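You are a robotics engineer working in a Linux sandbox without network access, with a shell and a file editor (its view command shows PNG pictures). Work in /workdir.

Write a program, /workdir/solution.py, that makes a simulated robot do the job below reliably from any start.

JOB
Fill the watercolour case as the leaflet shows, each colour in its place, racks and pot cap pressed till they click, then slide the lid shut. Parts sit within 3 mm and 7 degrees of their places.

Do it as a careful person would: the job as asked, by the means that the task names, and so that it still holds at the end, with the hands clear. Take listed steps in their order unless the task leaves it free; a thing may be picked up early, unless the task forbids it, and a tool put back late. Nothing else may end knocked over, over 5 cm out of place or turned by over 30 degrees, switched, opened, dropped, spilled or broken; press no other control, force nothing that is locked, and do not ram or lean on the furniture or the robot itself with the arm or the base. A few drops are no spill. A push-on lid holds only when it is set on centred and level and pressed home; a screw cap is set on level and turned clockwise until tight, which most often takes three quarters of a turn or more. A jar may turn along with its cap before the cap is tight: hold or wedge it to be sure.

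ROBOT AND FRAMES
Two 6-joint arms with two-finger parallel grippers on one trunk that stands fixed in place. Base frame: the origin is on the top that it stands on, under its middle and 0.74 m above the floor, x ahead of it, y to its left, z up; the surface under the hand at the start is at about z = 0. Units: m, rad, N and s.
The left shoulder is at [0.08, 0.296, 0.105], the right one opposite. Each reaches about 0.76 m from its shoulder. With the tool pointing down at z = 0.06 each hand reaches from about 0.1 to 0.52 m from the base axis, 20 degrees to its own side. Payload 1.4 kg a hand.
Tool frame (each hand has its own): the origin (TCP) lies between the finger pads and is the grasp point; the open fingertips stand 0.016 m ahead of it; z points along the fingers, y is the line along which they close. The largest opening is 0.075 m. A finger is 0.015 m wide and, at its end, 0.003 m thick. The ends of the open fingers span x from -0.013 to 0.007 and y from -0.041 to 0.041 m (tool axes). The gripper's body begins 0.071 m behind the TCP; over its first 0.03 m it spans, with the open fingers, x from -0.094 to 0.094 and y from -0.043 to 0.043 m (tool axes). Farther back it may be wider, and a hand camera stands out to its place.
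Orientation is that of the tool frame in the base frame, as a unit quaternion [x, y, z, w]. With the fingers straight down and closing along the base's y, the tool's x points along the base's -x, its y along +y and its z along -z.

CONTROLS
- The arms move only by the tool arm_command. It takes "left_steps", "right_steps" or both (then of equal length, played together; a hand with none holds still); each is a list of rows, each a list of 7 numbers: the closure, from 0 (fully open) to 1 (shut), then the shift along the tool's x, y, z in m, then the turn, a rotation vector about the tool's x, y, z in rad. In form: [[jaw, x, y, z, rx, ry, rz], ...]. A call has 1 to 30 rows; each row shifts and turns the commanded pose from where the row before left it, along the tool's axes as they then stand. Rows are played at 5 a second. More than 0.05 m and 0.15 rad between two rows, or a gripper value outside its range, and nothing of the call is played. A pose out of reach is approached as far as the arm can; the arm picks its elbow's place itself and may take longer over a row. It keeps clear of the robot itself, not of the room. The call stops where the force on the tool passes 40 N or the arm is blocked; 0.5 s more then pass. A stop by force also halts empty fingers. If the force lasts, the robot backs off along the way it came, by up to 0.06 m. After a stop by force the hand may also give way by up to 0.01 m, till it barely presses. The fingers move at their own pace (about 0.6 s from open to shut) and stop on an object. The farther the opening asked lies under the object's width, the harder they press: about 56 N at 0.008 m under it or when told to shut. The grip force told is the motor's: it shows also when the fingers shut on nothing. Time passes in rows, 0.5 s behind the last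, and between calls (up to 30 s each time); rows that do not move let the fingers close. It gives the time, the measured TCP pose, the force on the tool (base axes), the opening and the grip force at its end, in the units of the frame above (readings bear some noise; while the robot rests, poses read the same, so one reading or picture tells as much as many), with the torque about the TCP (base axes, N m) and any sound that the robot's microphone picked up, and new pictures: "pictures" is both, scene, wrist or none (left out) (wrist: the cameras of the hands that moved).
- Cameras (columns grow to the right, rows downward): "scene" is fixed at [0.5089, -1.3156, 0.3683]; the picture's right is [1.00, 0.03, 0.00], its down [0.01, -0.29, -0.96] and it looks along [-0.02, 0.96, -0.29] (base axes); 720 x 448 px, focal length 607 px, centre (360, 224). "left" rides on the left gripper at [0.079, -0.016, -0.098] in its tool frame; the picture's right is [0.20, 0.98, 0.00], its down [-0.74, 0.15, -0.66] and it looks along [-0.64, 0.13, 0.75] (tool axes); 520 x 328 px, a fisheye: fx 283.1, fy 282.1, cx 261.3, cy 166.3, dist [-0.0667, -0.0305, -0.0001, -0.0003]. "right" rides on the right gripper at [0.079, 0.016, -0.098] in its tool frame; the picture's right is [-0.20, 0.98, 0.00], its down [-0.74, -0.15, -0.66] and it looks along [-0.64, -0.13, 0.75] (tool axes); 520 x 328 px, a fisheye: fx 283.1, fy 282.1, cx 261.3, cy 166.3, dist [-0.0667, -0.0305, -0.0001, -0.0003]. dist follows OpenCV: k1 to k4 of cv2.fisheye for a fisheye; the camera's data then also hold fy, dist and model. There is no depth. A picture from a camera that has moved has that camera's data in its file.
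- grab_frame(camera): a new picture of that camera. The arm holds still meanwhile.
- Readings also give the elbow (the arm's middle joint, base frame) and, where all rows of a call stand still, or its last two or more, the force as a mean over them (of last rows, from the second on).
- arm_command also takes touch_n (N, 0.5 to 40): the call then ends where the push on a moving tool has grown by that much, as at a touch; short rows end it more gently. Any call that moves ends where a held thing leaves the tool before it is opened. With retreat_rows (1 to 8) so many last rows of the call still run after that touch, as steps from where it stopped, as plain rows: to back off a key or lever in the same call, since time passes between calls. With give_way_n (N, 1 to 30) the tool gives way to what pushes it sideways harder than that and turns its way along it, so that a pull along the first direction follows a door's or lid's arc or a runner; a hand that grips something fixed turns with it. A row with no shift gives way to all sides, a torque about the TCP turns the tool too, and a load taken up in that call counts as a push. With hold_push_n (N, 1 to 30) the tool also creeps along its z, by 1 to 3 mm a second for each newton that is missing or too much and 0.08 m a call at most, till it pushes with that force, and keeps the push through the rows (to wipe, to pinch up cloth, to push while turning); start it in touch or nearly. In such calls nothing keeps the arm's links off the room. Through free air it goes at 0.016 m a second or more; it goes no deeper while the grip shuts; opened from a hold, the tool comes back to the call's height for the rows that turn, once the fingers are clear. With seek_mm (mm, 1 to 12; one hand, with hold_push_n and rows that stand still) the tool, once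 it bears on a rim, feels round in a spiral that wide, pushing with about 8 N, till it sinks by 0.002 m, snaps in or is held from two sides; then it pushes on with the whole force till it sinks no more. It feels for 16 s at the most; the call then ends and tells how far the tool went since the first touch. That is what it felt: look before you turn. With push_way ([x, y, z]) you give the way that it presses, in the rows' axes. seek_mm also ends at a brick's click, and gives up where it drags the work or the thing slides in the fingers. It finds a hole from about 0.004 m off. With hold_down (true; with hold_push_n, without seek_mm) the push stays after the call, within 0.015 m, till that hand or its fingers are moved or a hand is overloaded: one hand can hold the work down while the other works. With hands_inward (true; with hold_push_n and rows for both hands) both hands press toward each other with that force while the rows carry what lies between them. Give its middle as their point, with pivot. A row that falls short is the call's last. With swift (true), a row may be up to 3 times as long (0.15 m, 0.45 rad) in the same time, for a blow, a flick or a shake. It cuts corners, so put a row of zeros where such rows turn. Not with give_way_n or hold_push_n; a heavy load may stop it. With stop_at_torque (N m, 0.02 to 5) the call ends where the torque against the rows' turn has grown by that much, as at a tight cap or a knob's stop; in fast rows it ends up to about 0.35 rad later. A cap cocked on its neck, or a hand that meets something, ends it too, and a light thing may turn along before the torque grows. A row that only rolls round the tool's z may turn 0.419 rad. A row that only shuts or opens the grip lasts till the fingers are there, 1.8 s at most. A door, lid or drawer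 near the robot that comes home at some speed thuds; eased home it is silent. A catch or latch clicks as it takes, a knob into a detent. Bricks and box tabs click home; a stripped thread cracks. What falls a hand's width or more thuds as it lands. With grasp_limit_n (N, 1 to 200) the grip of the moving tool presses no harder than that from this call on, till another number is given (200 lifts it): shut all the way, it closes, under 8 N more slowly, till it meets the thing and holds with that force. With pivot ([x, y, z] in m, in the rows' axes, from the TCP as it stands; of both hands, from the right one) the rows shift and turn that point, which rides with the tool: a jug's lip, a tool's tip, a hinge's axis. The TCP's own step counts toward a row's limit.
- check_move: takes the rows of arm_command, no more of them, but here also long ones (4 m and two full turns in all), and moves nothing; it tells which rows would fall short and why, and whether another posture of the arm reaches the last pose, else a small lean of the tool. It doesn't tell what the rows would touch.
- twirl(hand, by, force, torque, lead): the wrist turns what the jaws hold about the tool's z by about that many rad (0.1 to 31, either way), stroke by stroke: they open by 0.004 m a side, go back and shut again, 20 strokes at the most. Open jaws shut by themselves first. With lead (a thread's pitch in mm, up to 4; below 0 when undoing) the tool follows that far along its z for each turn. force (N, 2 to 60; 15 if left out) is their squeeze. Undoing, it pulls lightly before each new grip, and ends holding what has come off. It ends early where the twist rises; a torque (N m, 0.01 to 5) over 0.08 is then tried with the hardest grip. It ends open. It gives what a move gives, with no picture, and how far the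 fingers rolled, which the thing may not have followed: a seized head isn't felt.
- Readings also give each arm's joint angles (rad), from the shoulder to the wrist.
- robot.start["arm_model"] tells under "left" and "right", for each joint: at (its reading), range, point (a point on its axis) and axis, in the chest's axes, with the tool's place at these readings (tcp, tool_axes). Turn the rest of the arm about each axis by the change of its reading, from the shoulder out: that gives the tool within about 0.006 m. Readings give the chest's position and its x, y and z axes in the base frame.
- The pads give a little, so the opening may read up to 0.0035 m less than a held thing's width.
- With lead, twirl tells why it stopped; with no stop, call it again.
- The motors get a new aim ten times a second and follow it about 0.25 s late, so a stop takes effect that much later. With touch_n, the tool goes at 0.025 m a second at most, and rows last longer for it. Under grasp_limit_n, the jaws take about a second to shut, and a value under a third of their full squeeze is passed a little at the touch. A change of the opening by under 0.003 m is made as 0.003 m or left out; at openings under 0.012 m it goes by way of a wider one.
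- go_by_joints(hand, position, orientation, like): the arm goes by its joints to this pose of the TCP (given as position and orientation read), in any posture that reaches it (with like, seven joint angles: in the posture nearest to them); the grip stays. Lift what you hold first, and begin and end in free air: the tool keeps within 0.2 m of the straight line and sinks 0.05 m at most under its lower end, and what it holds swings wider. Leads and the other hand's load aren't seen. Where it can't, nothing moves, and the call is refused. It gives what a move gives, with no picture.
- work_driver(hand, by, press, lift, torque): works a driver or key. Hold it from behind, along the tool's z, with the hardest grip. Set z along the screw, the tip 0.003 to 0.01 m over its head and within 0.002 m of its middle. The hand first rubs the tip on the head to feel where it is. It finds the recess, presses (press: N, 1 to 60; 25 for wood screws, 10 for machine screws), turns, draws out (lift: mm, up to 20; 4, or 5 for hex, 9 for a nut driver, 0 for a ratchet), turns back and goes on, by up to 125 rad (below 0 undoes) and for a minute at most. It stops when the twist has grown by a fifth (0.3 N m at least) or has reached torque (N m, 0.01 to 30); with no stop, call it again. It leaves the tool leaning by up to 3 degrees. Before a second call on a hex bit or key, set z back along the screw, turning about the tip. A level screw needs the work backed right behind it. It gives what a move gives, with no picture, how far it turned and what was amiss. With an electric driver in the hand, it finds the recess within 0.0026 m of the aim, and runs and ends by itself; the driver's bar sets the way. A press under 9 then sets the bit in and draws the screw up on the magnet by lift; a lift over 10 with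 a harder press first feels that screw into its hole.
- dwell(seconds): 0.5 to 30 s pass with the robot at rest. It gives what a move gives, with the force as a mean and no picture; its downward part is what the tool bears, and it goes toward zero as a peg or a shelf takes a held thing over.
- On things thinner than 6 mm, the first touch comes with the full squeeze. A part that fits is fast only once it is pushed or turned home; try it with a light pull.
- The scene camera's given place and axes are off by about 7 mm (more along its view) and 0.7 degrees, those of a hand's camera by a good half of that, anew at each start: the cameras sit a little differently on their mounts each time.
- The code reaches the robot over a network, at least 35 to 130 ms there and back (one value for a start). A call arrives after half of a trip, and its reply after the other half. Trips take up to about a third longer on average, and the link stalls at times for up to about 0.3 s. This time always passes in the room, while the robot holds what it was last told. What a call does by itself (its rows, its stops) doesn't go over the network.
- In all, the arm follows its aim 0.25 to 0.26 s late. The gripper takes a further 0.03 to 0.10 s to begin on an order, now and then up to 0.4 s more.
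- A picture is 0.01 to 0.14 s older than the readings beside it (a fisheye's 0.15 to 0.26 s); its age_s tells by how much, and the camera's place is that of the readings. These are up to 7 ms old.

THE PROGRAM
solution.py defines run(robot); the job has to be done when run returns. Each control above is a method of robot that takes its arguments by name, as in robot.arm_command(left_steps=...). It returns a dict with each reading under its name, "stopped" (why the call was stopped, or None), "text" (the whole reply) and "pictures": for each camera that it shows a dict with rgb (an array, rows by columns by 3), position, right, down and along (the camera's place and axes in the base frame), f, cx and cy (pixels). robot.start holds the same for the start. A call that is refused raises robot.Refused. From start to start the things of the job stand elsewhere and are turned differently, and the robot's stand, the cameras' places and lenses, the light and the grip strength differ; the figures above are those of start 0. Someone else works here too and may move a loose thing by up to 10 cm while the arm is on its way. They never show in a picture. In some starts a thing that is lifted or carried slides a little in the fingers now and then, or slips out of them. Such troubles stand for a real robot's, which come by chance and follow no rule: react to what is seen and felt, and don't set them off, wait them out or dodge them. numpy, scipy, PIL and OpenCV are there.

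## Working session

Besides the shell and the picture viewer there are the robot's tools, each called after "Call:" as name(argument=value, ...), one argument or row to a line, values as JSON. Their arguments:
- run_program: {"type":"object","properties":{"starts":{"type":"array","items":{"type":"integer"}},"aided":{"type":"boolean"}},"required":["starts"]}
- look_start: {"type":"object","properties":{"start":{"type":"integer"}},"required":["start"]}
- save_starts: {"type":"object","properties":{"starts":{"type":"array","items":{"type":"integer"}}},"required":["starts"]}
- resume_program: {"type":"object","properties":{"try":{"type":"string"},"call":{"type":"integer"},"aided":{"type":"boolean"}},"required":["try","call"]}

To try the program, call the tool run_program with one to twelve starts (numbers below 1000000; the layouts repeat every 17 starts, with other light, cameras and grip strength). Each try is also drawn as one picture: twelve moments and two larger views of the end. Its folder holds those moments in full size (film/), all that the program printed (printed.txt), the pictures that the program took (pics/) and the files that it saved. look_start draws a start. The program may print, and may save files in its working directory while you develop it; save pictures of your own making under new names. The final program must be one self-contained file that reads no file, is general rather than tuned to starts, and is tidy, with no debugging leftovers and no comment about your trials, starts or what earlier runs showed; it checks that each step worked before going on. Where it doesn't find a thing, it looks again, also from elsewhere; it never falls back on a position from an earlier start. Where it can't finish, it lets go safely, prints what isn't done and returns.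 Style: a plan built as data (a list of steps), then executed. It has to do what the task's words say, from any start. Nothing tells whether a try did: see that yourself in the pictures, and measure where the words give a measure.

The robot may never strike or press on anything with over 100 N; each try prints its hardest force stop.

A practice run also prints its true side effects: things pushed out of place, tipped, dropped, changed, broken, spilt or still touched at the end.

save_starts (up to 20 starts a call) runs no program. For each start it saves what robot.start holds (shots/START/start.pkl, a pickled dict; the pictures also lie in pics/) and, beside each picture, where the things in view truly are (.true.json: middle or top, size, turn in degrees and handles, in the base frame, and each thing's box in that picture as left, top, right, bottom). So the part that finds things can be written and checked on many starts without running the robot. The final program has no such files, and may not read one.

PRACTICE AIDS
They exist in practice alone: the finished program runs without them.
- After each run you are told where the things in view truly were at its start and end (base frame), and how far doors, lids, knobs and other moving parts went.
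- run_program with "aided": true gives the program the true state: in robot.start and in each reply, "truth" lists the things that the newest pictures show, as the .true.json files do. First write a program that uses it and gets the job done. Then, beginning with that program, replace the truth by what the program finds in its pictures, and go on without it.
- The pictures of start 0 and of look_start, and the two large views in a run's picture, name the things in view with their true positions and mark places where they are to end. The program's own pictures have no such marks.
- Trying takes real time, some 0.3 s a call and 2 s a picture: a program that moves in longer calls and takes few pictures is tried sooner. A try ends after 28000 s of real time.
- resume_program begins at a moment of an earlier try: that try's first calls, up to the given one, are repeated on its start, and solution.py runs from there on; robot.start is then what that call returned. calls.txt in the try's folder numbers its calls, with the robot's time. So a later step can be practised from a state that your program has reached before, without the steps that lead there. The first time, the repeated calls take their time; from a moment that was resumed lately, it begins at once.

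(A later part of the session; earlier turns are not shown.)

View /workdir/pics/a.png

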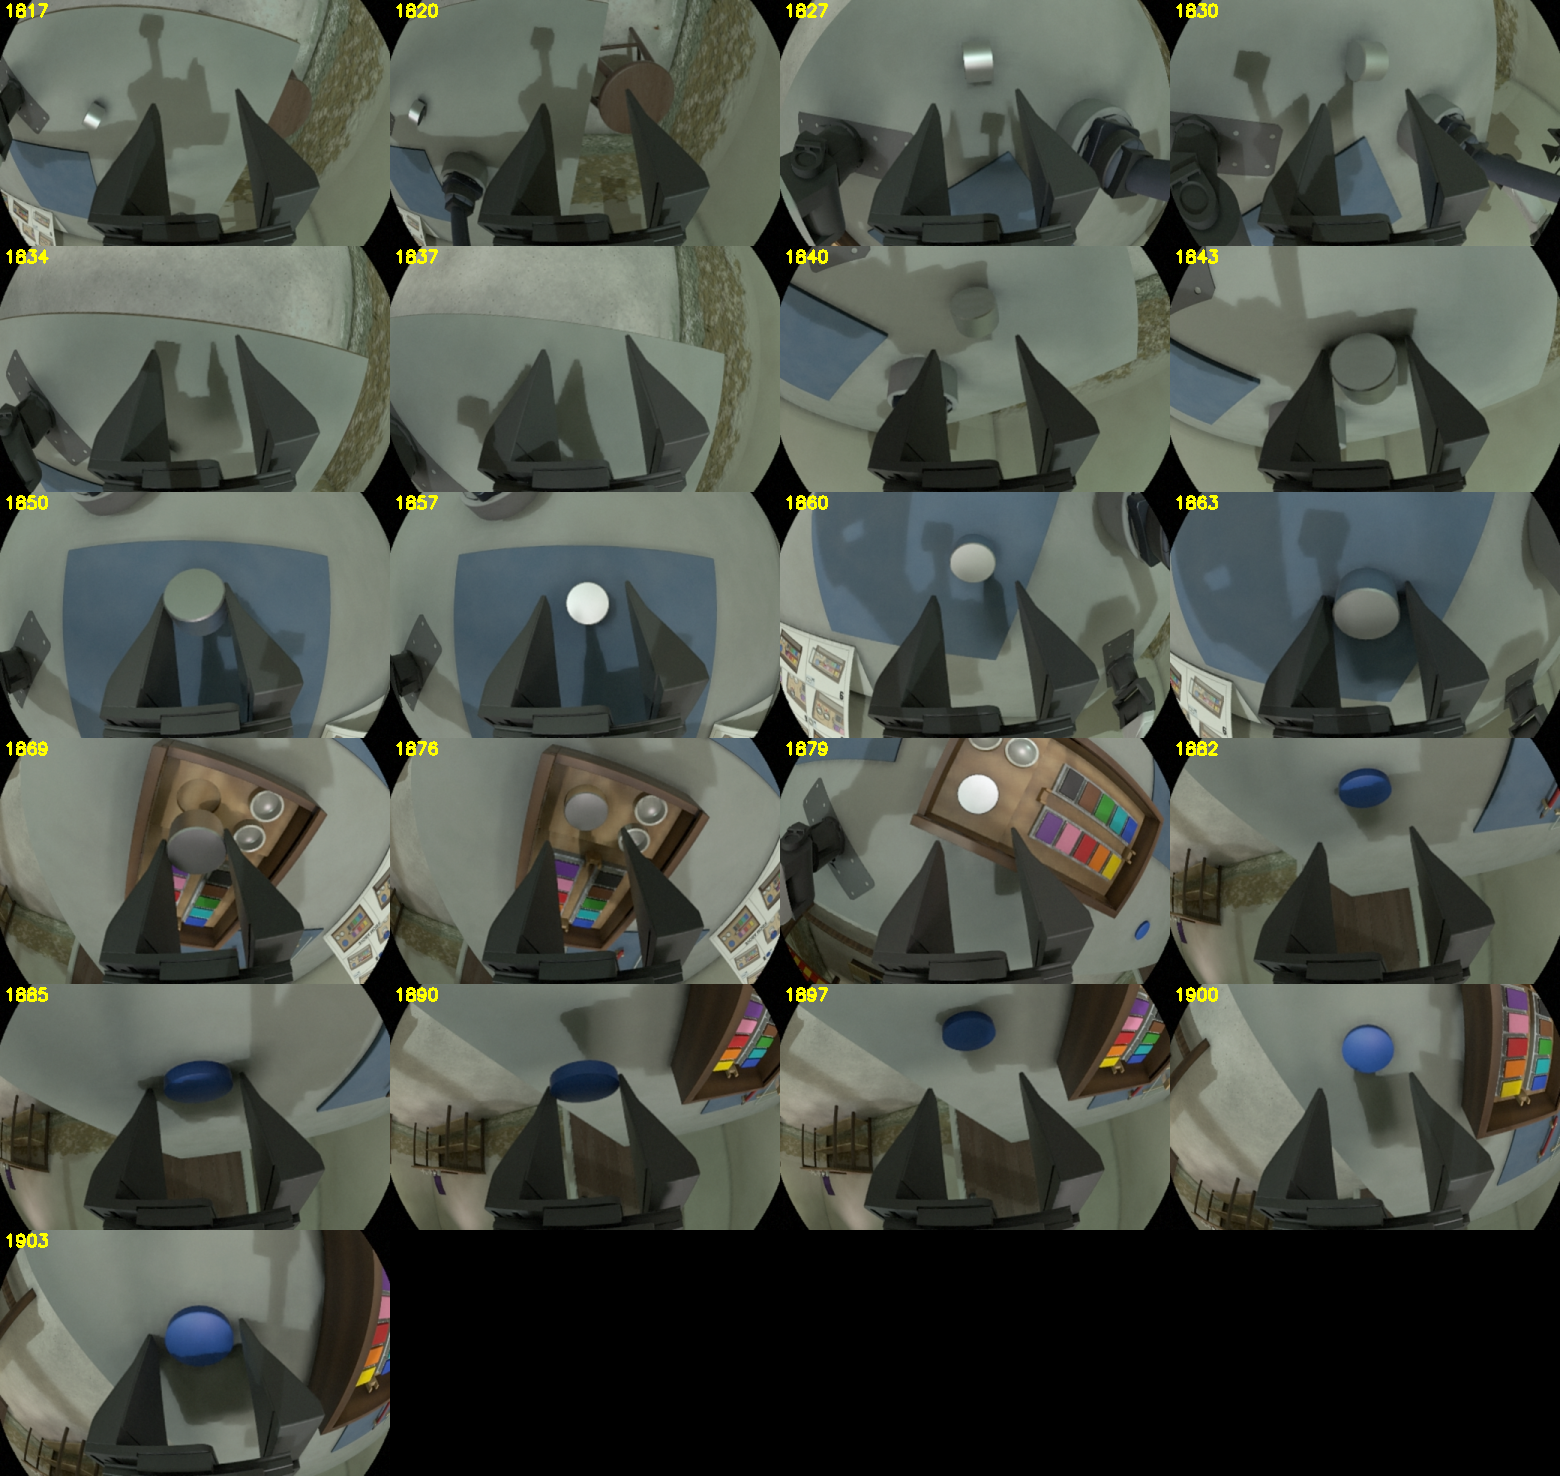

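```bash
cd /workdir && wc -l src/*.py && cat src/k_handler.py
```

```text
   261 src/a_geometry.py
   433 src/b_vision.py
   144 src/c_scene.py
   258 src/d_arm.py
    85 src/e_calibration.py
   195 src/f_parts.py
   224 src/g_room.py
   113 src/h_survey.py
   160 src/i_find.py
   224 src/j_grasps.py
   175 src/j_slides.py
   525 src/k_handler.py
   440 src/l_worker.py
    52 src/m_plan.py
  3289 total


# ---------------------------------------------------------------- handling things on the bench

GRIP_FORCES = {"pan": 56, "rack": 56, "well": 20, "pot": 20, "cap": 20, "brush": 25, "lid": 56, "case": 56, "board": 56}
HELD_DOUBT = np.diag([0.001, 0.0007, 0.0005, 0.01, 0.015, 0.01]) ** 2
SLIP_DOUBT = np.diag([0.0025, 0.001, 0.004, 0.02, 0.15, 0.02]) ** 2
CASE_DOUBT = (0.003, 0.003, 0.003, 0.01, 0.01, 0.02)
NO_FORCE = np.zeros(3)


def close_fit(view, kind, wire, T, doubt, reaches, **options):
    """A fit in one close picture."""
    noise = depth_noise(view, kind, T)
    found = fit(view, wire, T, doubt + noise, reaches, paint_at(view, kind, T), **options)
    found.T = nudge(T, doubt @ np.linalg.solve(doubt + noise, between(T, found.T)))
    return found


def openness(view, kind, T, hidden):
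    """From 0 to 1, how much the upper end of an upright hollow part looks open; None if too little of it shows."""
    mouth, shade = ring(kind.mouth, 2 * kind.half[2] / MM, BRIGHT, count=64) * (1, 1, 1, -1, -1, -1, 1), 1
    if kind is CAP_KIND:    # in a shallow mouth only the far wall shows, darker than the floor
        toward = unit(apply(inv(T), view.eye) * (1, 1, 0))
        mouth = mouth[mouth[:, :3] @ toward < -0.4 * MM * kind.mouth]
        inward = apply(T, mouth[:, :3]) + MM * np.arange(20)[:, None, None] * (T[:3, :3] @ toward)
        tones = np.median(sample(view.tone, view.project(inward)).sum(2), 1)
        shade = ramp(np.median(tones[11:]) / tones[1:7].min(), 1, 1.5)
    found = fit(view, lambda eye, up: mouth, T, [0.0003] * 3 + [0.005] * 3, (2,), hidden=hidden)
    return shade * found.score if found.count > 0.75 * len(mouth) else None


def way_up(view, kind, T, hidden):
    """The pose of a hollow part that stands on one end, overturned if a picture shows that it is the other end."""
    seen = openness(view, kind, T if T[2, 2] > 0 else T @ kind.overturn, hidden)
    open_above = (T[2, 2] > 0) != (kind is CAP_KIND)
    note("  mouth", seen, open_above)
    return T @ kind.overturn if seen is not None and (seen < 0.33 if open_above else seen > 0.55) else T


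class Handler:
    """Finds, takes, puts down and drags things, with one arm at a time while the other is parked."""

    def __init__(self, robot):
        self.robot, self.arms = robot, [Arm(robot, "left"), Arm(robot, "right")]
        self.room, self.busy = None, self.arms[0]
        self.hands = []     # the arms that are near enough to the bench to be of use
        self.home = None    # where the board with the lid stood

    def use(self, arm):
        if self.busy is not arm:
            self.room.travel(self.busy, self.room.parked(self.busy))
            self.busy = arm

    def go(self, arm, tool):
        """Travel to a pose of the tool and take a picture there."""
        self.use(arm)
        self.room.travel(arm, arm.reach(tool[None])[0], still=2)
        return self.room.look(arm)

    def draw_back(self, arm):
        arm.glide(hover(arm.tool, 0.015), hover(arm.tool), still=2)
        return self.room.look(arm)

    def look_round(self, arm, point, views):
        """A picture of a point from another side than the views have it from; None if the arm has no such pose."""
        room = self.room
        tools = pose(point) @ rot_z(heading(point - arm.root)) @ SLANTS @ shift(z=-0.085)
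        rays = unit(apply(tools, arm.mount[:3, 3]) - point)
        apart = np.min([np.full(len(rays), 0.5)] + [norm(rays - unit(view.eye - point)) for view in views], 0)
        q = inverse(arm.root, tools)
        able = (arm.slack(q) > 0.05) & (rays[:, 2] > 0.6)
        able[able] = room.clearance(arm, q[able], arm.gap) > 0.012
        hidden = room.behind_walls(point + 0.15 * rays, point + 0.003 * UP)
        worths = apart + 0.8 * rays[:, 2] - 0.06 * np.abs(q - arm.q).max(1) - 0.4 * hidden
        return self.go(arm, tools[able][worths[able].argmax()]) if able.any() else None

    def aligned(self, views):
        """Views of the case, shifted so that they agree on its place."""
        views = [copy(view) for view in views]
        for view, case in zip(views, [self.spot_case(view, 0.014) for view in views]):
            view.T = self.room.case.T @ inv(case) @ view.T
        return views

    def viewer(self, point):
        """The arm that is best placed to look at a point."""
        return min(self.hands, key=lambda arm: abs(norm(point - arm.root) - 0.3) - 0.15 * (arm is self.busy))

    def look_closely(self, points):
        """Views of each of some points from two sides."""
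        views = []
        for point in points:
            arm, own = self.viewer(point), []
            for _ in range(2):
                own += filter(None, [self.look_round(arm, point, own)])
            views += own
        return views

    def survey(self):
        """Find the bench with the scene camera, then all that is on it with the hands' cameras."""
        view = View(self.robot.grab_frame(camera="scene")["pictures"]["scene"])
        view.balance(grey_gain(view.rgb, ~view.blocked))
        view.blocked |= view.cover_balls(np.vstack([arm.balls() for arm in self.arms] + [MAST_BALLS]))
        for arm in self.arms:
            arm.sync()
        bench = find_bench(view)
        if bench is None:
            for arm in self.arms:
                arm.follow([moved(arm, arm.q, 0.06 * UP)])
            raise Trouble("the leaflet and the boards were not found")
        room = self.room = Room(self.arms, bench)
        points = bench_points(room)

        def away(arm):
            return norm(arm.root[:2] - apply(bench, (-0.25, 0, 0))[:2])

        main, second = sorted(self.arms, key=away)
        self.busy, hands = second, [main, second][:1 + (away(second) < 0.6)]
        self.use(main)
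        views = scan(room, main, points, 5, (0, FULL_GAP, 0.03))
        if second in hands:
            self.use(second)
            own, others = (norm(points[:, :2] - arm.root[:2]) for arm in (second, main))
            views += scan(room, second, points[own < np.clip(others + 0.15, 0.35, away(second) + 0.05)], 14, (0, FULL_GAP, 0.03))
        calibrate(room, views)
        find_parts(room, views, points)
        idle = room.other(self.busy)
        room.travel(idle, room.parked(idle))
        self.hands, self.home = hands, room.boards[1].T

    def search(self, middle=None):
        """Look anew at all that lies round a point, or on the whole table, and closely at what isn't clear."""
        room, views, case_views = self.room, [], []

        def within(points, radius):
            return norm(points[..., :2] - (points if middle is None else middle)[..., :2]) < radius

        points = bench_points(room, whole=True)
        points = points[within(points, 0.24)]
        reaches = np.array([norm(points[:, :2] - arm.root[:2]) - 0.12 * (arm is self.busy) for arm in self.hands])
        for arm in sorted(self.hands, key=lambda arm: arm is not self.busy):
            own = points[reaches.argmin(0) == self.hands.index(arm)]
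            if len(own) > 8:
                self.use(arm)
                views += scan(room, arm, own, 3)
        if within(room.case.middle, 0.17):
            room.put_case(relocate(room, room.case, views))
        for board in room.boards:
            if board.drags and within(board.middle, 0.17):
                board.T = relocate(room, board, views)
        if within(room.case.middle, 0.22):
            case_views = self.aligned(self.look_closely(apply(room.case.T, MM * np.array([[-60, 0, 25], [55, 0, 25]]))))
        held = [arm.held for arm in self.arms]
        known = [part for part in room.parts if part.seat is not None or part in held or not within(part.middle, 0.17)]
        room.lost += [part for part in room.parts if part not in known]
        room.parts = list(known)
        find_parts(room, views, points, case_views, least=0.35)
        note("search", len(views), "views; found", [(p.colour or p.kind.name, round(p.score, 2)) for p in room.parts[len(known):]], len(room.parts))
        unclear = [part for part in room.parts[len(known):] if part.score < 0.65]
        room.lost = [part for part in room.lost if not part.among([other for other in room.parts if other not in unclear])]
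        unclear += [part for part in room.lost if within(part.middle, 0.17) and not part.among(room.parts, False)][-3:]
        if unclear:
            views += self.look_closely([part.middle for part in unclear if not room.case.covers(part)])
            room.parts, hints = known, room.parts[len(known):]
            find_parts(room, views, points, case_views, hints)
            note("  again", [(p.colour or p.kind.name, round(p.score, 2)) for p in room.parts if p.seat is None], len(room.parts))

    def recover(self, everywhere):
        """After a trouble: get the hand clear, look anew round it or everywhere, and put down what it holds."""
        room, arm = self.room, self.busy
        if not self.hands:
            return
        if not arm.synced:
            arm.sync()
        part, middle = arm.held, arm.tool[:3, 3]
        room.mishaps.append(arm.tool)
        if part is not None and (part.seat is not None or arm.empty):
            arm.held = None
            room.parts = [other for other in room.parts if other is not part or part.seat is not None]
        if arm.held is None and arm.gap > arm.opening + (0.002 if arm.opening else 0.001):
            arm.grip(min(arm.gap + 0.01, FULL_GAP))
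        way = room.way_out(arm, arm.q, np.clip(0.09 - middle[2], 0.01, 0.06))
        arm.follow([moved(arm, arm.q, share * way) for share in np.linspace(0.2, 1, 5)], 0.012)
        self.search(None if everywhere else middle)
        for arm in self.hands:
            if arm.held is not None:
                self.put_away(arm)

    def spot(self, part, view, reach=0.01, height=0.0015):
        """Fit a thing that should lie at rest in a picture; height is the doubt in that."""
        kind, room = part.kind, self.room
        if part is room.case:
            return self.spot_case(view)
        if kind is not LID_KIND and room.behind_walls(apply(part.T, kind.rim), view.eye).mean() > 0.8:
            note("spot: hidden")
            return part.T
        view = view.without([apply(other.T, other.kind.corners) for other in room.parts
                             if other is not part and other.seat is not None and other.kind is PAN_KIND])
        size, height = kind.half.max(), max(height, 0.003 * ramp(unit(view.eye - part.middle)[2], 0.5, 0.2))
        T = sweep(view, kind.wire, part.T, reach, 0 if kind.round and part.T[2, 2] > 0.9 else reach / 3 / size / DEG, size)
        guesses = [T]
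        for grow in (0.003, -0.003) * (reach > 0.005 and part.seat is None):
            rest = room.settled(kind, levelled(T), grow)
            if all(norm(between(guess, rest)[3:]) > 0.08 for guess in guesses):
                guesses.append(rest)
        fits = [close_fit(view, kind, kind.wire, guess, np.diag([0.003, 0.003, height, lean, lean, 0.05]) ** 2, (6, 4, 2.5),
                          hidden=None if kind is LID_KIND else room.behind_walls)
                for guess in guesses for lean in [0.004 + 0.1 * norm(between(guess, levelled(guess))[3:])]]
        found = max(fits, key=lambda found: found.score + 0.03 * (found is fits[0]))
        note("spot", kind.name, part.colour, ["%.2f" % f.score for f in fits], between(part.T, found.T), "tilt %.0f" % (tilt_of(found.T) / DEG))
        if found.score < (0.22 if reach < 0.005 else 0.33 if kind is PAN_KIND and not room.case.covers(part) else 0.4):
            room.phantoms.append((kind, part.middle))
            raise Trouble(f"the {kind.name} is not where it was")
        if found.score > 0.33:
            part.T = found.T
        if kind.mouth and reach > 0.005 and abs(part.T[2, 2]) > 0.9 and unit(view.eye - part.middle)[2] > 0.6:
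            part.T = way_up(view, kind, part.T, room.behind_walls)
        if kind is PAN_KIND and reach > 0.005 and part.T[2, 2] > 0.7 and (tone := top_tone(view, kind, part.T)) is not None:
            part.paints.append(tone)
            room.name_paints()
            likeliest = min(PAINTS, key=lambda name: unlike(tone, PAINTS[name]))
            note("  colour", part.colour, likeliest, "%.1f" % unlike(tone, PAINTS[likeliest]), tone)
            if part.colour != likeliest and (part.colour is None or unlike(tone, PAINTS[part.colour]) > 15):
                room.phantoms.append((kind, part.middle))
                raise Trouble(f"the pan is not {part.colour}")
        return part.T

    def spot_held(self, arm, view):
        """Fit the held part in a picture; it counts as having slipped only if that fits clearly better."""
        kind, T, turn = arm.held.kind, view.tool @ arm.hold, both_parts(view.tool)
        wire = kind.wire if T[2, 3] > MM * CASE_HEIGHT else kind.upper_wire
        fits = [close_fit(view, kind, wire, T, turn @ doubt @ turn.T, reaches, hidden=self.room.behind_walls,
                          blocked=view.off_lens if kind is PAN_KIND else None)
                for doubt, reaches in ((HELD_DOUBT, (5, 3, 2)), (SLIP_DOUBT, (6, 4, 3, 2)), (SLIP_DOUBT, (20, 12, 8, 5, 3, 2)))]
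        found = max(fits, key=lambda found: found.score + 0.06 * (found is fits[0]))
        note("held", ["%.2f" % f.score for f in fits], found.count, between(arm.hold, inv(view.tool) @ found.T), "gap %.1f" % (arm.gap / MM))
        if arm.empty:
            raise Trouble(f"the {kind.name} slipped out of the fingers")
        if found.score > 0.3:
            arm.hold = inv(view.tool) @ found.T
        arm.held.T = view.tool @ arm.hold

    def spot_case(self, view, reach=0.01):
        """The case's pose as a picture has it, if that is within reach of the last one."""
        room = self.room
        racks = [part for part in room.parts if part.kind is RACK_KIND and part.seat is not None]
        view = view.without([apply(part.T, part.kind.corners) for part in room.parts
                             if part not in racks and (part.kind is not LID_KIND or part.seat is not None)])

        def wire(eye, up):
            tops = np.vstack([RACK_TOP[:0]] + [RACK_TOP + np.r_[rack.seat[:3, 3], 0, 0, 0, 0] for rack in racks])
            return np.vstack([case_wire(eye), tops[~behind(tops[:, :3], eye, CASE_WALLS)]])

        fits = [fit(view, wire, T, CASE_DOUBT, (6, 4, 2.5))
                for T in (room.case.T, sweep(view, wire, room.case.T, reach, 300 * reach, 0.1))]
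        found = fits[fits[1].score > fits[0].score + 0.03]
        note("case %.2f n %d" % (found.score, found.count), between(room.case.T, found.T))
        if found.score < 0.45 or norm((found.T - room.case.T)[:2, 3]) > reach + 0.005:
            raise Trouble("the case is not where it was")
        room.put_case(found.T)
        return found.T

    def feel(self, arm, part, grasp):
        """Touch the ground on both sides of a small part, which tells its height better than pictures; False if it can't."""
        room, tips = self.room, np.vstack([TIP + (0, side * (grasp.opening / 2 + 0.001), 0) for side in (1, -1)])
        if part.kind in LARGE_KINDS:
            return False

        def heights(tool):
            return np.array([(apply(tool, tips)[:, 2] - room.support(apply(tool, tips), grow)).min() for grow in (0.003, -0.003)])

        wanted, rest = part.T @ shift(y=-0.01 * grasp.by_rim) @ grasp.T, room.settled(part.kind, levelled(part.T))
        error = part.middle[2] - apply(rest, part.kind.middle)[2]
        if abs(error) > 0.012 or heights(wanted)[1] - error > 0.016:
            return False
        floor = shift(z=error - heights(wanted)[1]) @ wanted
        arm.glide(hover(wanted, 0.012), shift(z=0.006) @ floor, still=2)
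        step = np.clip(14 * arm.give(UP), 0.003, 0.014)
        for depth in np.arange(step - 0.006, step + 0.0075, step):
            before = apply(arm.tool, PAD)[2]
            arm.glide(shift(z=-depth) @ floor, still=2)
            if before - apply(arm.tool, PAD)[2] < 0.7 * step:
                break
        felt = min(heights(arm.tool), key=lambda height: abs(height - error))
        note("feel: seen %.1f felt" % (error / MM), heights(arm.tool) / MM, arm.force, "step %.0f depth %.0f" % (step / MM, depth / MM))
        if abs(felt - error) > 0.007 and abs(felt) > 0.004:
            return False
        ray = unit(part.middle - apply(hover(wanted), arm.mount[:3, 3]))
        way = ray * ray[2] + 0.12 * UP
        part.T = pose((felt - error) * way / way[2]) @ part.T
        return True

    def approach(self, part, move):
        """Bring the open hand over a thing and look at it; False if the move then turns out not to suit."""
        arm, room, colour = move.arm, self.room, part.colour
        equal = inv(part.T) @ move.start
        part.T, arm.opening = move.start, move.grasp.opening
        if part.seat is not None:
            part.seat = part.seat @ equal
        view = self.go(arm, hover(part.T @ move.grasp.T))
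        if part.kind is not BOARD_KIND:
            self.spot(part, view, 0.016 if part.kind.round else 0.01, 0.004)
        if part.kind in LARGE_KINDS:
            return norm(between(move.start, part.T)[3:]) < 0.22
        rim = apply(room.case.T, CASE_RIM + MM * CASE_HEIGHT * UP)
        if norm(rim - part.middle).min() < 0.1 and view.sees(view.project(rim)).mean() > 0.3:
            self.spot_case(view)
        seen = shift(z=apply(move.start, part.kind.middle)[2] - part.middle[2]) @ part.T
        gap = room.clearance(arm, arm.reach((seen @ move.grasp.T)[None]), arm.opening, None, room.boxes([part]))[0]
        if gap > -0.0015 and part.colour == colour and norm(between(move.start, seen)[3:]) < 0.22:
            return True
        note("replan gap %.1f" % (gap / MM), between(move.start, seen))
        part.T = seen
        return False

    def descend(self, part, move):
        """Lower the open fingers to a thing that they have approached, and look at it from there."""
        arm, grasp = move.arm, move.grasp
        felt = self.feel(arm, part, grasp)
        if not felt:
            arm.glide(hover(part.T @ grasp.T, 0.015), part.T @ grasp.T, still=2)
        if part.kind not in (CASE_KIND, BOARD_KIND, BRUSH_KIND):
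            self.spot(part, self.room.look(arm), 0.01 if grasp.by_rim else 0.004, 0.0004 if felt else 0.0015)

    def seize(self, part, move):
        """Shut the fingers across a thing; gives its pose in the tool frame."""
        arm, grasp, kind = move.arm, move.grasp, part.kind
        self.descend(part, move)
        wanted, allowed = part.T @ grasp.T, np.array([0.002, 0.003, 0.001]) * (3 if kind in LARGE_KINDS else 1.5 if kind.round else 1)
        for attempt in range(5):
            miss = np.abs(arm.miss(wanted))
            note("miss", arm.miss(wanted) / MM)
            if np.any(miss > allowed):
                arm.glide(*[hover(wanted, 0.01 + miss[2])] * int(attempt > 0 or miss[2] > 0.008), wanted, pace=0.008, still=2)
            if arm.settle(wanted, allowed * (1 + attempt / 3)):
                break
        else:
            raise Trouble(f"the hand did not get to the {kind.name}")
        arm.grip(0, grasp_limit_n=GRIP_FORCES[kind.name])
        miss = arm.miss(wanted)
        note("gap %.1f" % (arm.gap / MM), arm.reply[arm.name + "_grip_force"], miss / MM)
        if not -0.005 < arm.gap - grasp.width < 0.003:
            self.room.phantoms.append((kind, part.middle))
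            arm.grip(max(grasp.opening, min(arm.gap + 0.01, FULL_GAP)))
            raise Trouble(f"the {kind.name} was not gripped")
        return pose(-miss * (1, 0, 1)) @ inv(grasp.shut)

    def pinch(self, part, move):
        """Hook a cup by its near rim, tip it till its wall lies along the fingers and shut them; gives its pose in the tool frame."""
        arm, grasp, kind = move.arm, move.grasp, part.kind
        tall, tilt, end = 2 * kind.half[2], tilt_of(grasp.T @ DOWN), yaw_of(grasp.shut @ DOWN)
        self.descend(part, move)

        def tool(back, height):
            return part.T @ astride(kind, back, height, tilt, arm.opening, end)

        def creep(goal, way):
            """Slide the lower fingertip over the ground till it is so far back from where the wall was; gives how far it is."""
            for back in goal + way * np.arange(0, 0.01, 0.0015):
                arm.glide(tool(back, -0.003), pace=0.003, forces=(-1.2 * UP,), still=2)
                back = -arm.miss(tool(0, 0)) @ (tool(0, 0)[:3, :3].T @ part.T[:3, 1])
                note("creep %.1f %.1f" % (goal / MM, back / MM), arm.miss(tool(0, 0)) @ (tool(0, 0)[:3, :3].T @ part.T[:3, :3]) / MM, "gap %.1f" % (arm.gap / MM), truth(kind.name))
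                if way * (goal - back) < 0.001:
                    break
            return back

        arm.glide(tool(0.005, 0.007), pace=0.006, still=2)
        arm.settle(tool(0.005, 0.007), (0.0012, 0.003, 0.003))
        arm.glide(tool(0.005, -0.002), pace=0.004, forces=(NO_FORCE, -UP))
        creep(0, -1)
        arm.opening = (tall - 0.003) * np.sin(tilt) + 0.0025
        start = creep(-0.003, -1)
        creep(start + 0.3 * tall, 1)
        arm.opening -= 0.0035
        creep(start + 0.56 * tall, 1)
        arm.grip(0, grasp_limit_n=GRIP_FORCES[kind.name])
        note("pinch gap %.1f" % (arm.gap / MM), truth(kind.name))
        return inv(grasp.shut)

    def take(self, part, move):
        arm = move.arm
        arm.hold, arm.held, arm.grasp = (self.pinch if move.grasp.by_rim else self.seize)(part, move), part, move.grasp
        self.room.carried.append(part)
        arm.glide(hover(arm.tool), pace=0.02, still=2)
        if arm.empty:
            raise Trouble(f"the {part.kind.name} did not come along")

    def let_go(self, arm, opening):
        arm.push(NO_FORCE, still=1)
        arm.held.T, arm.held = arm.tool @ arm.hold, None
        arm.grip(opening)

    def put(self, part, move):
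        arm, planned = move.arm, move.end @ inv(move.arm.hold)
        self.spot_held(arm, self.go(arm, hover(planned)))
        wanted = move.end @ inv(arm.hold)
        if self.room.clearance(arm, arm.reach(wanted[None]), arm.gap)[0] < -0.002:     # it has turned in the fingers
            points = apply(planned @ arm.hold, part.kind.rim)
            wanted = shift(z=max(0, (self.room.support(points, 0) - points[:, 2]).max())) @ planned
        arm.glide(hover(wanted, 0.012), still=0)
        arm.glide(shift(z=0.002) @ wanted, pace=0.006, still=0)
        arm.glide(shift(z=-0.003) @ wanted, pace=0.003, forces=(NO_FORCE, -1.5 * UP))
        note("put", between(wanted, arm.tool))
        if part.kind is CAP_KIND and abs(move.end[2, 2]) < 0.5:
            self.roll_over(arm)
        self.let_go(arm, move.grasp.opening)
        part.T = self.room.settled(part.kind, levelled(part.T))
        self.spot(part, self.draw_back(arm), 0.014)

    def roll_over(self, arm):
        """Let a cap that stands on its edge turn in a light grip, till it is bound to fall on its open end."""
        cap = arm.tool @ arm.hold
        way = -unit(cap[:3, 2] * (1, 1, 0))
        arm.grip(0, grasp_limit_n=5)
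        arm.glide(pose(0.018 * way - 0.004 * UP) @ arm.tool, pace=0.004, forces=(-3 * UP, 2 * way - 3 * UP), still=2)
        arm.hold = inv(arm.tool) @ pose(cap[:3, 3] + 0.017 * way)

    def put_away(self, arm):
        """Stand what an arm holds on a free place."""
        move = first_move(self.room, [arm], arm.held, None)
        if move is None:
            raise Trouble(f"there is no place to put the {arm.held.kind.name}")
        note("== put away", "tilt %.0f" % (tilt_of(move.end @ inv(arm.hold) @ DOWN) / DEG), "lean %.0f" % (tilt_of(move.end) / DEG))
        self.put(arm.held, move)

    def slide(self, part, path, pull):
        """Take hold of the case, its lid or a board and slide it as far along a path as an arm can, against a friction of pull N."""
        move, path = farthest_move(self.room, self.hands, part, path)
        note("== slide", part.kind.name, move.arm.name, len(path))
        self.approach(part, move)
        arm, hold = move.arm, self.seize(part, move)
        tools = (path @ inv(path[0]) @ arm.tool @ hold if part.kind is LID_KIND else path) @ inv(hold)
        arm.glide(*tools[1:], forces=pull * unit(np.diff(apply(tools, PAD), axis=0) * (1, 1, 0)))
        note("slid", between(tools[-1], arm.tool), arm.force)
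        arm.push(NO_FORCE, still=1)
        arm.grip(move.grasp.opening)
        return arm.tool @ hold

    def drag(self, drag):
        """Press the shut fingers on a thing and draw it along."""
        arm, part, room = drag.arm, drag.part, self.room
        tip, before = fingertip(drag.tool), part.T
        spot = apply(inv(before) @ drag.tool, tip)
        note("== drag", part.colour or part.kind.name, "gain %.1f" % drag.gain, spot / MM, drag.way / MM, "tilt %.0f" % (tilt_of(drag.tool @ DOWN) / DEG))
        arm.opening, part.drags = 0, part.drags + 1
        self.spot(part, self.go(arm, hover(drag.tool)), height=0.004)
        touch = pose(apply(part.T, spot) - apply(before, spot)) @ drag.tool
        press = -(3 + 0.6 * part.kind.weight) * UP
        pull = press + 0.5 * (part.kind.weight - press[2]) * unit(drag.way)
        arm.glide(hover(touch, 0.012), shift(z=0.002) @ touch, pace=0.008, still=0)
        arm.glide(shift(z=-0.002) @ touch, pace=0.002, forces=(NO_FORCE, press), point=tip)
        start = apply(arm.tool, tip)
        note("touch", between(touch, arm.tool), arm.force)
        ways = np.outer(np.linspace(0, 1, 5), drag.way)
        heights = np.array([apply(room.settled(part.kind, levelled(dragged(part, start, way))), spot)[2] for way in ways])
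        ways[:, 2] = np.minimum(heights - heights[0], 0) - 0.002
        arm.glide(*pose(ways[1:]) @ touch, pace=0.008, forces=(pull,), point=tip)
        way = (apply(arm.tool, tip) - start) * (1, 1, 0)
        note("drawn", way / MM, between(pose(drag.way) @ touch, arm.tool), arm.force)
        arm.push(NO_FORCE, still=1)
        part.T = room.settled(part.kind, levelled(dragged(part, start, way)))
        self.spot(part, self.draw_back(arm), 0.018, 0.004)

    def make_room(self, for_board):
        """Drag the case by a wall to where the lid can be slid in, if need be out of the board's way; gives the arms that can do that."""
        room = self.room
        toward = unit(min(((arm.root - self.home[:3, 3]) * (1, 1, 0) for arm in self.hands), key=norm))
        swept = [(pose(way * toward) @ self.home, *BOARD_KIND.boxes[0]) for way in (0, 0.1)]

        def cost_of(places):
            in_the_way = ramp(room.plan_gap(places, CASE_RIM, swept), 0.01, -0.03)
            return np.min([entry_costs(arm, places) for arm in self.hands], 0) + 8 * in_the_way * for_board

        def fitters(place, spare=0):
            arm = min(self.hands, key=lambda arm: entry_costs(arm, place))
            return [arm] if lid_fits(room, arm, place, spare) else []

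        for _ in range(6):
            path = case_path(room, cost_of, fitters)
            if path is None:
                return fitters(room.case.T)
            room.put_case(self.slide(room.case, path, 5.5))
            self.spot_case(self.draw_back(self.busy))
        raise Trouble("the case would not go where it is wanted")

    def move_board(self, board, path):
        """Slide the lid's board by a brush rest, and look where it and the lid have got to."""
        board.drags += 1
        before, board.T = board.T, level(self.slide(board, path, 3.5))
        for part in self.room.parts:
            if part.seat is None and Part(BOARD_KIND, before).covers(part):
                part.T = board.T @ inv(before) @ part.T
            elif part.seat is None and Part(BOARD_KIND, before).covers(part, 0.025):
                part.T = self.room.settled(part.kind, levelled(part.T))
        self.draw_back(self.busy)
        self.search(board.middle)
        note("BOARD", between(self.home, board.T))

    def bring_nearer(self, part):
        """Drag a part, or the board under or in front of it, to where it is easier to take; False if that can't be done."""
        room, board, kind = self.room, self.room.boards[1], part.kind

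        def cost_of(poses):
            return remoteness(room, self.hands, kind, poses)

        def by_board():
            if board.drags > 2 or not board.covers(part, 0.06) or cost_of(part.T) < 2:
                return False
            if kind is not LID_KIND:
                self.make_room(True)
            path = board_path(room, board, lambda poses: cost_of(poses @ inv(board.T) @ part.T))
            if path is not None:
                self.move_board(board, path)
            return path is not None

        def by_fingertip():
            if part.drags > 4 or kind in (WELL_KIND, POT_KIND) and part.T[2, 2] > 0.7 or kind is BRUSH_KIND or room.case.covers(part):
                return False
            drag = best_drag(room, self.hands, part,
                             lambda poses: cost_of(poses) + 0.8 * uneven(room, kind, poses) * (kind is not LID_KIND))
            if drag is not None:
                self.drag(drag)
            return drag is not None

        return by_board() or by_fingertip() if kind is LID_KIND else by_fingertip() or by_board()
```

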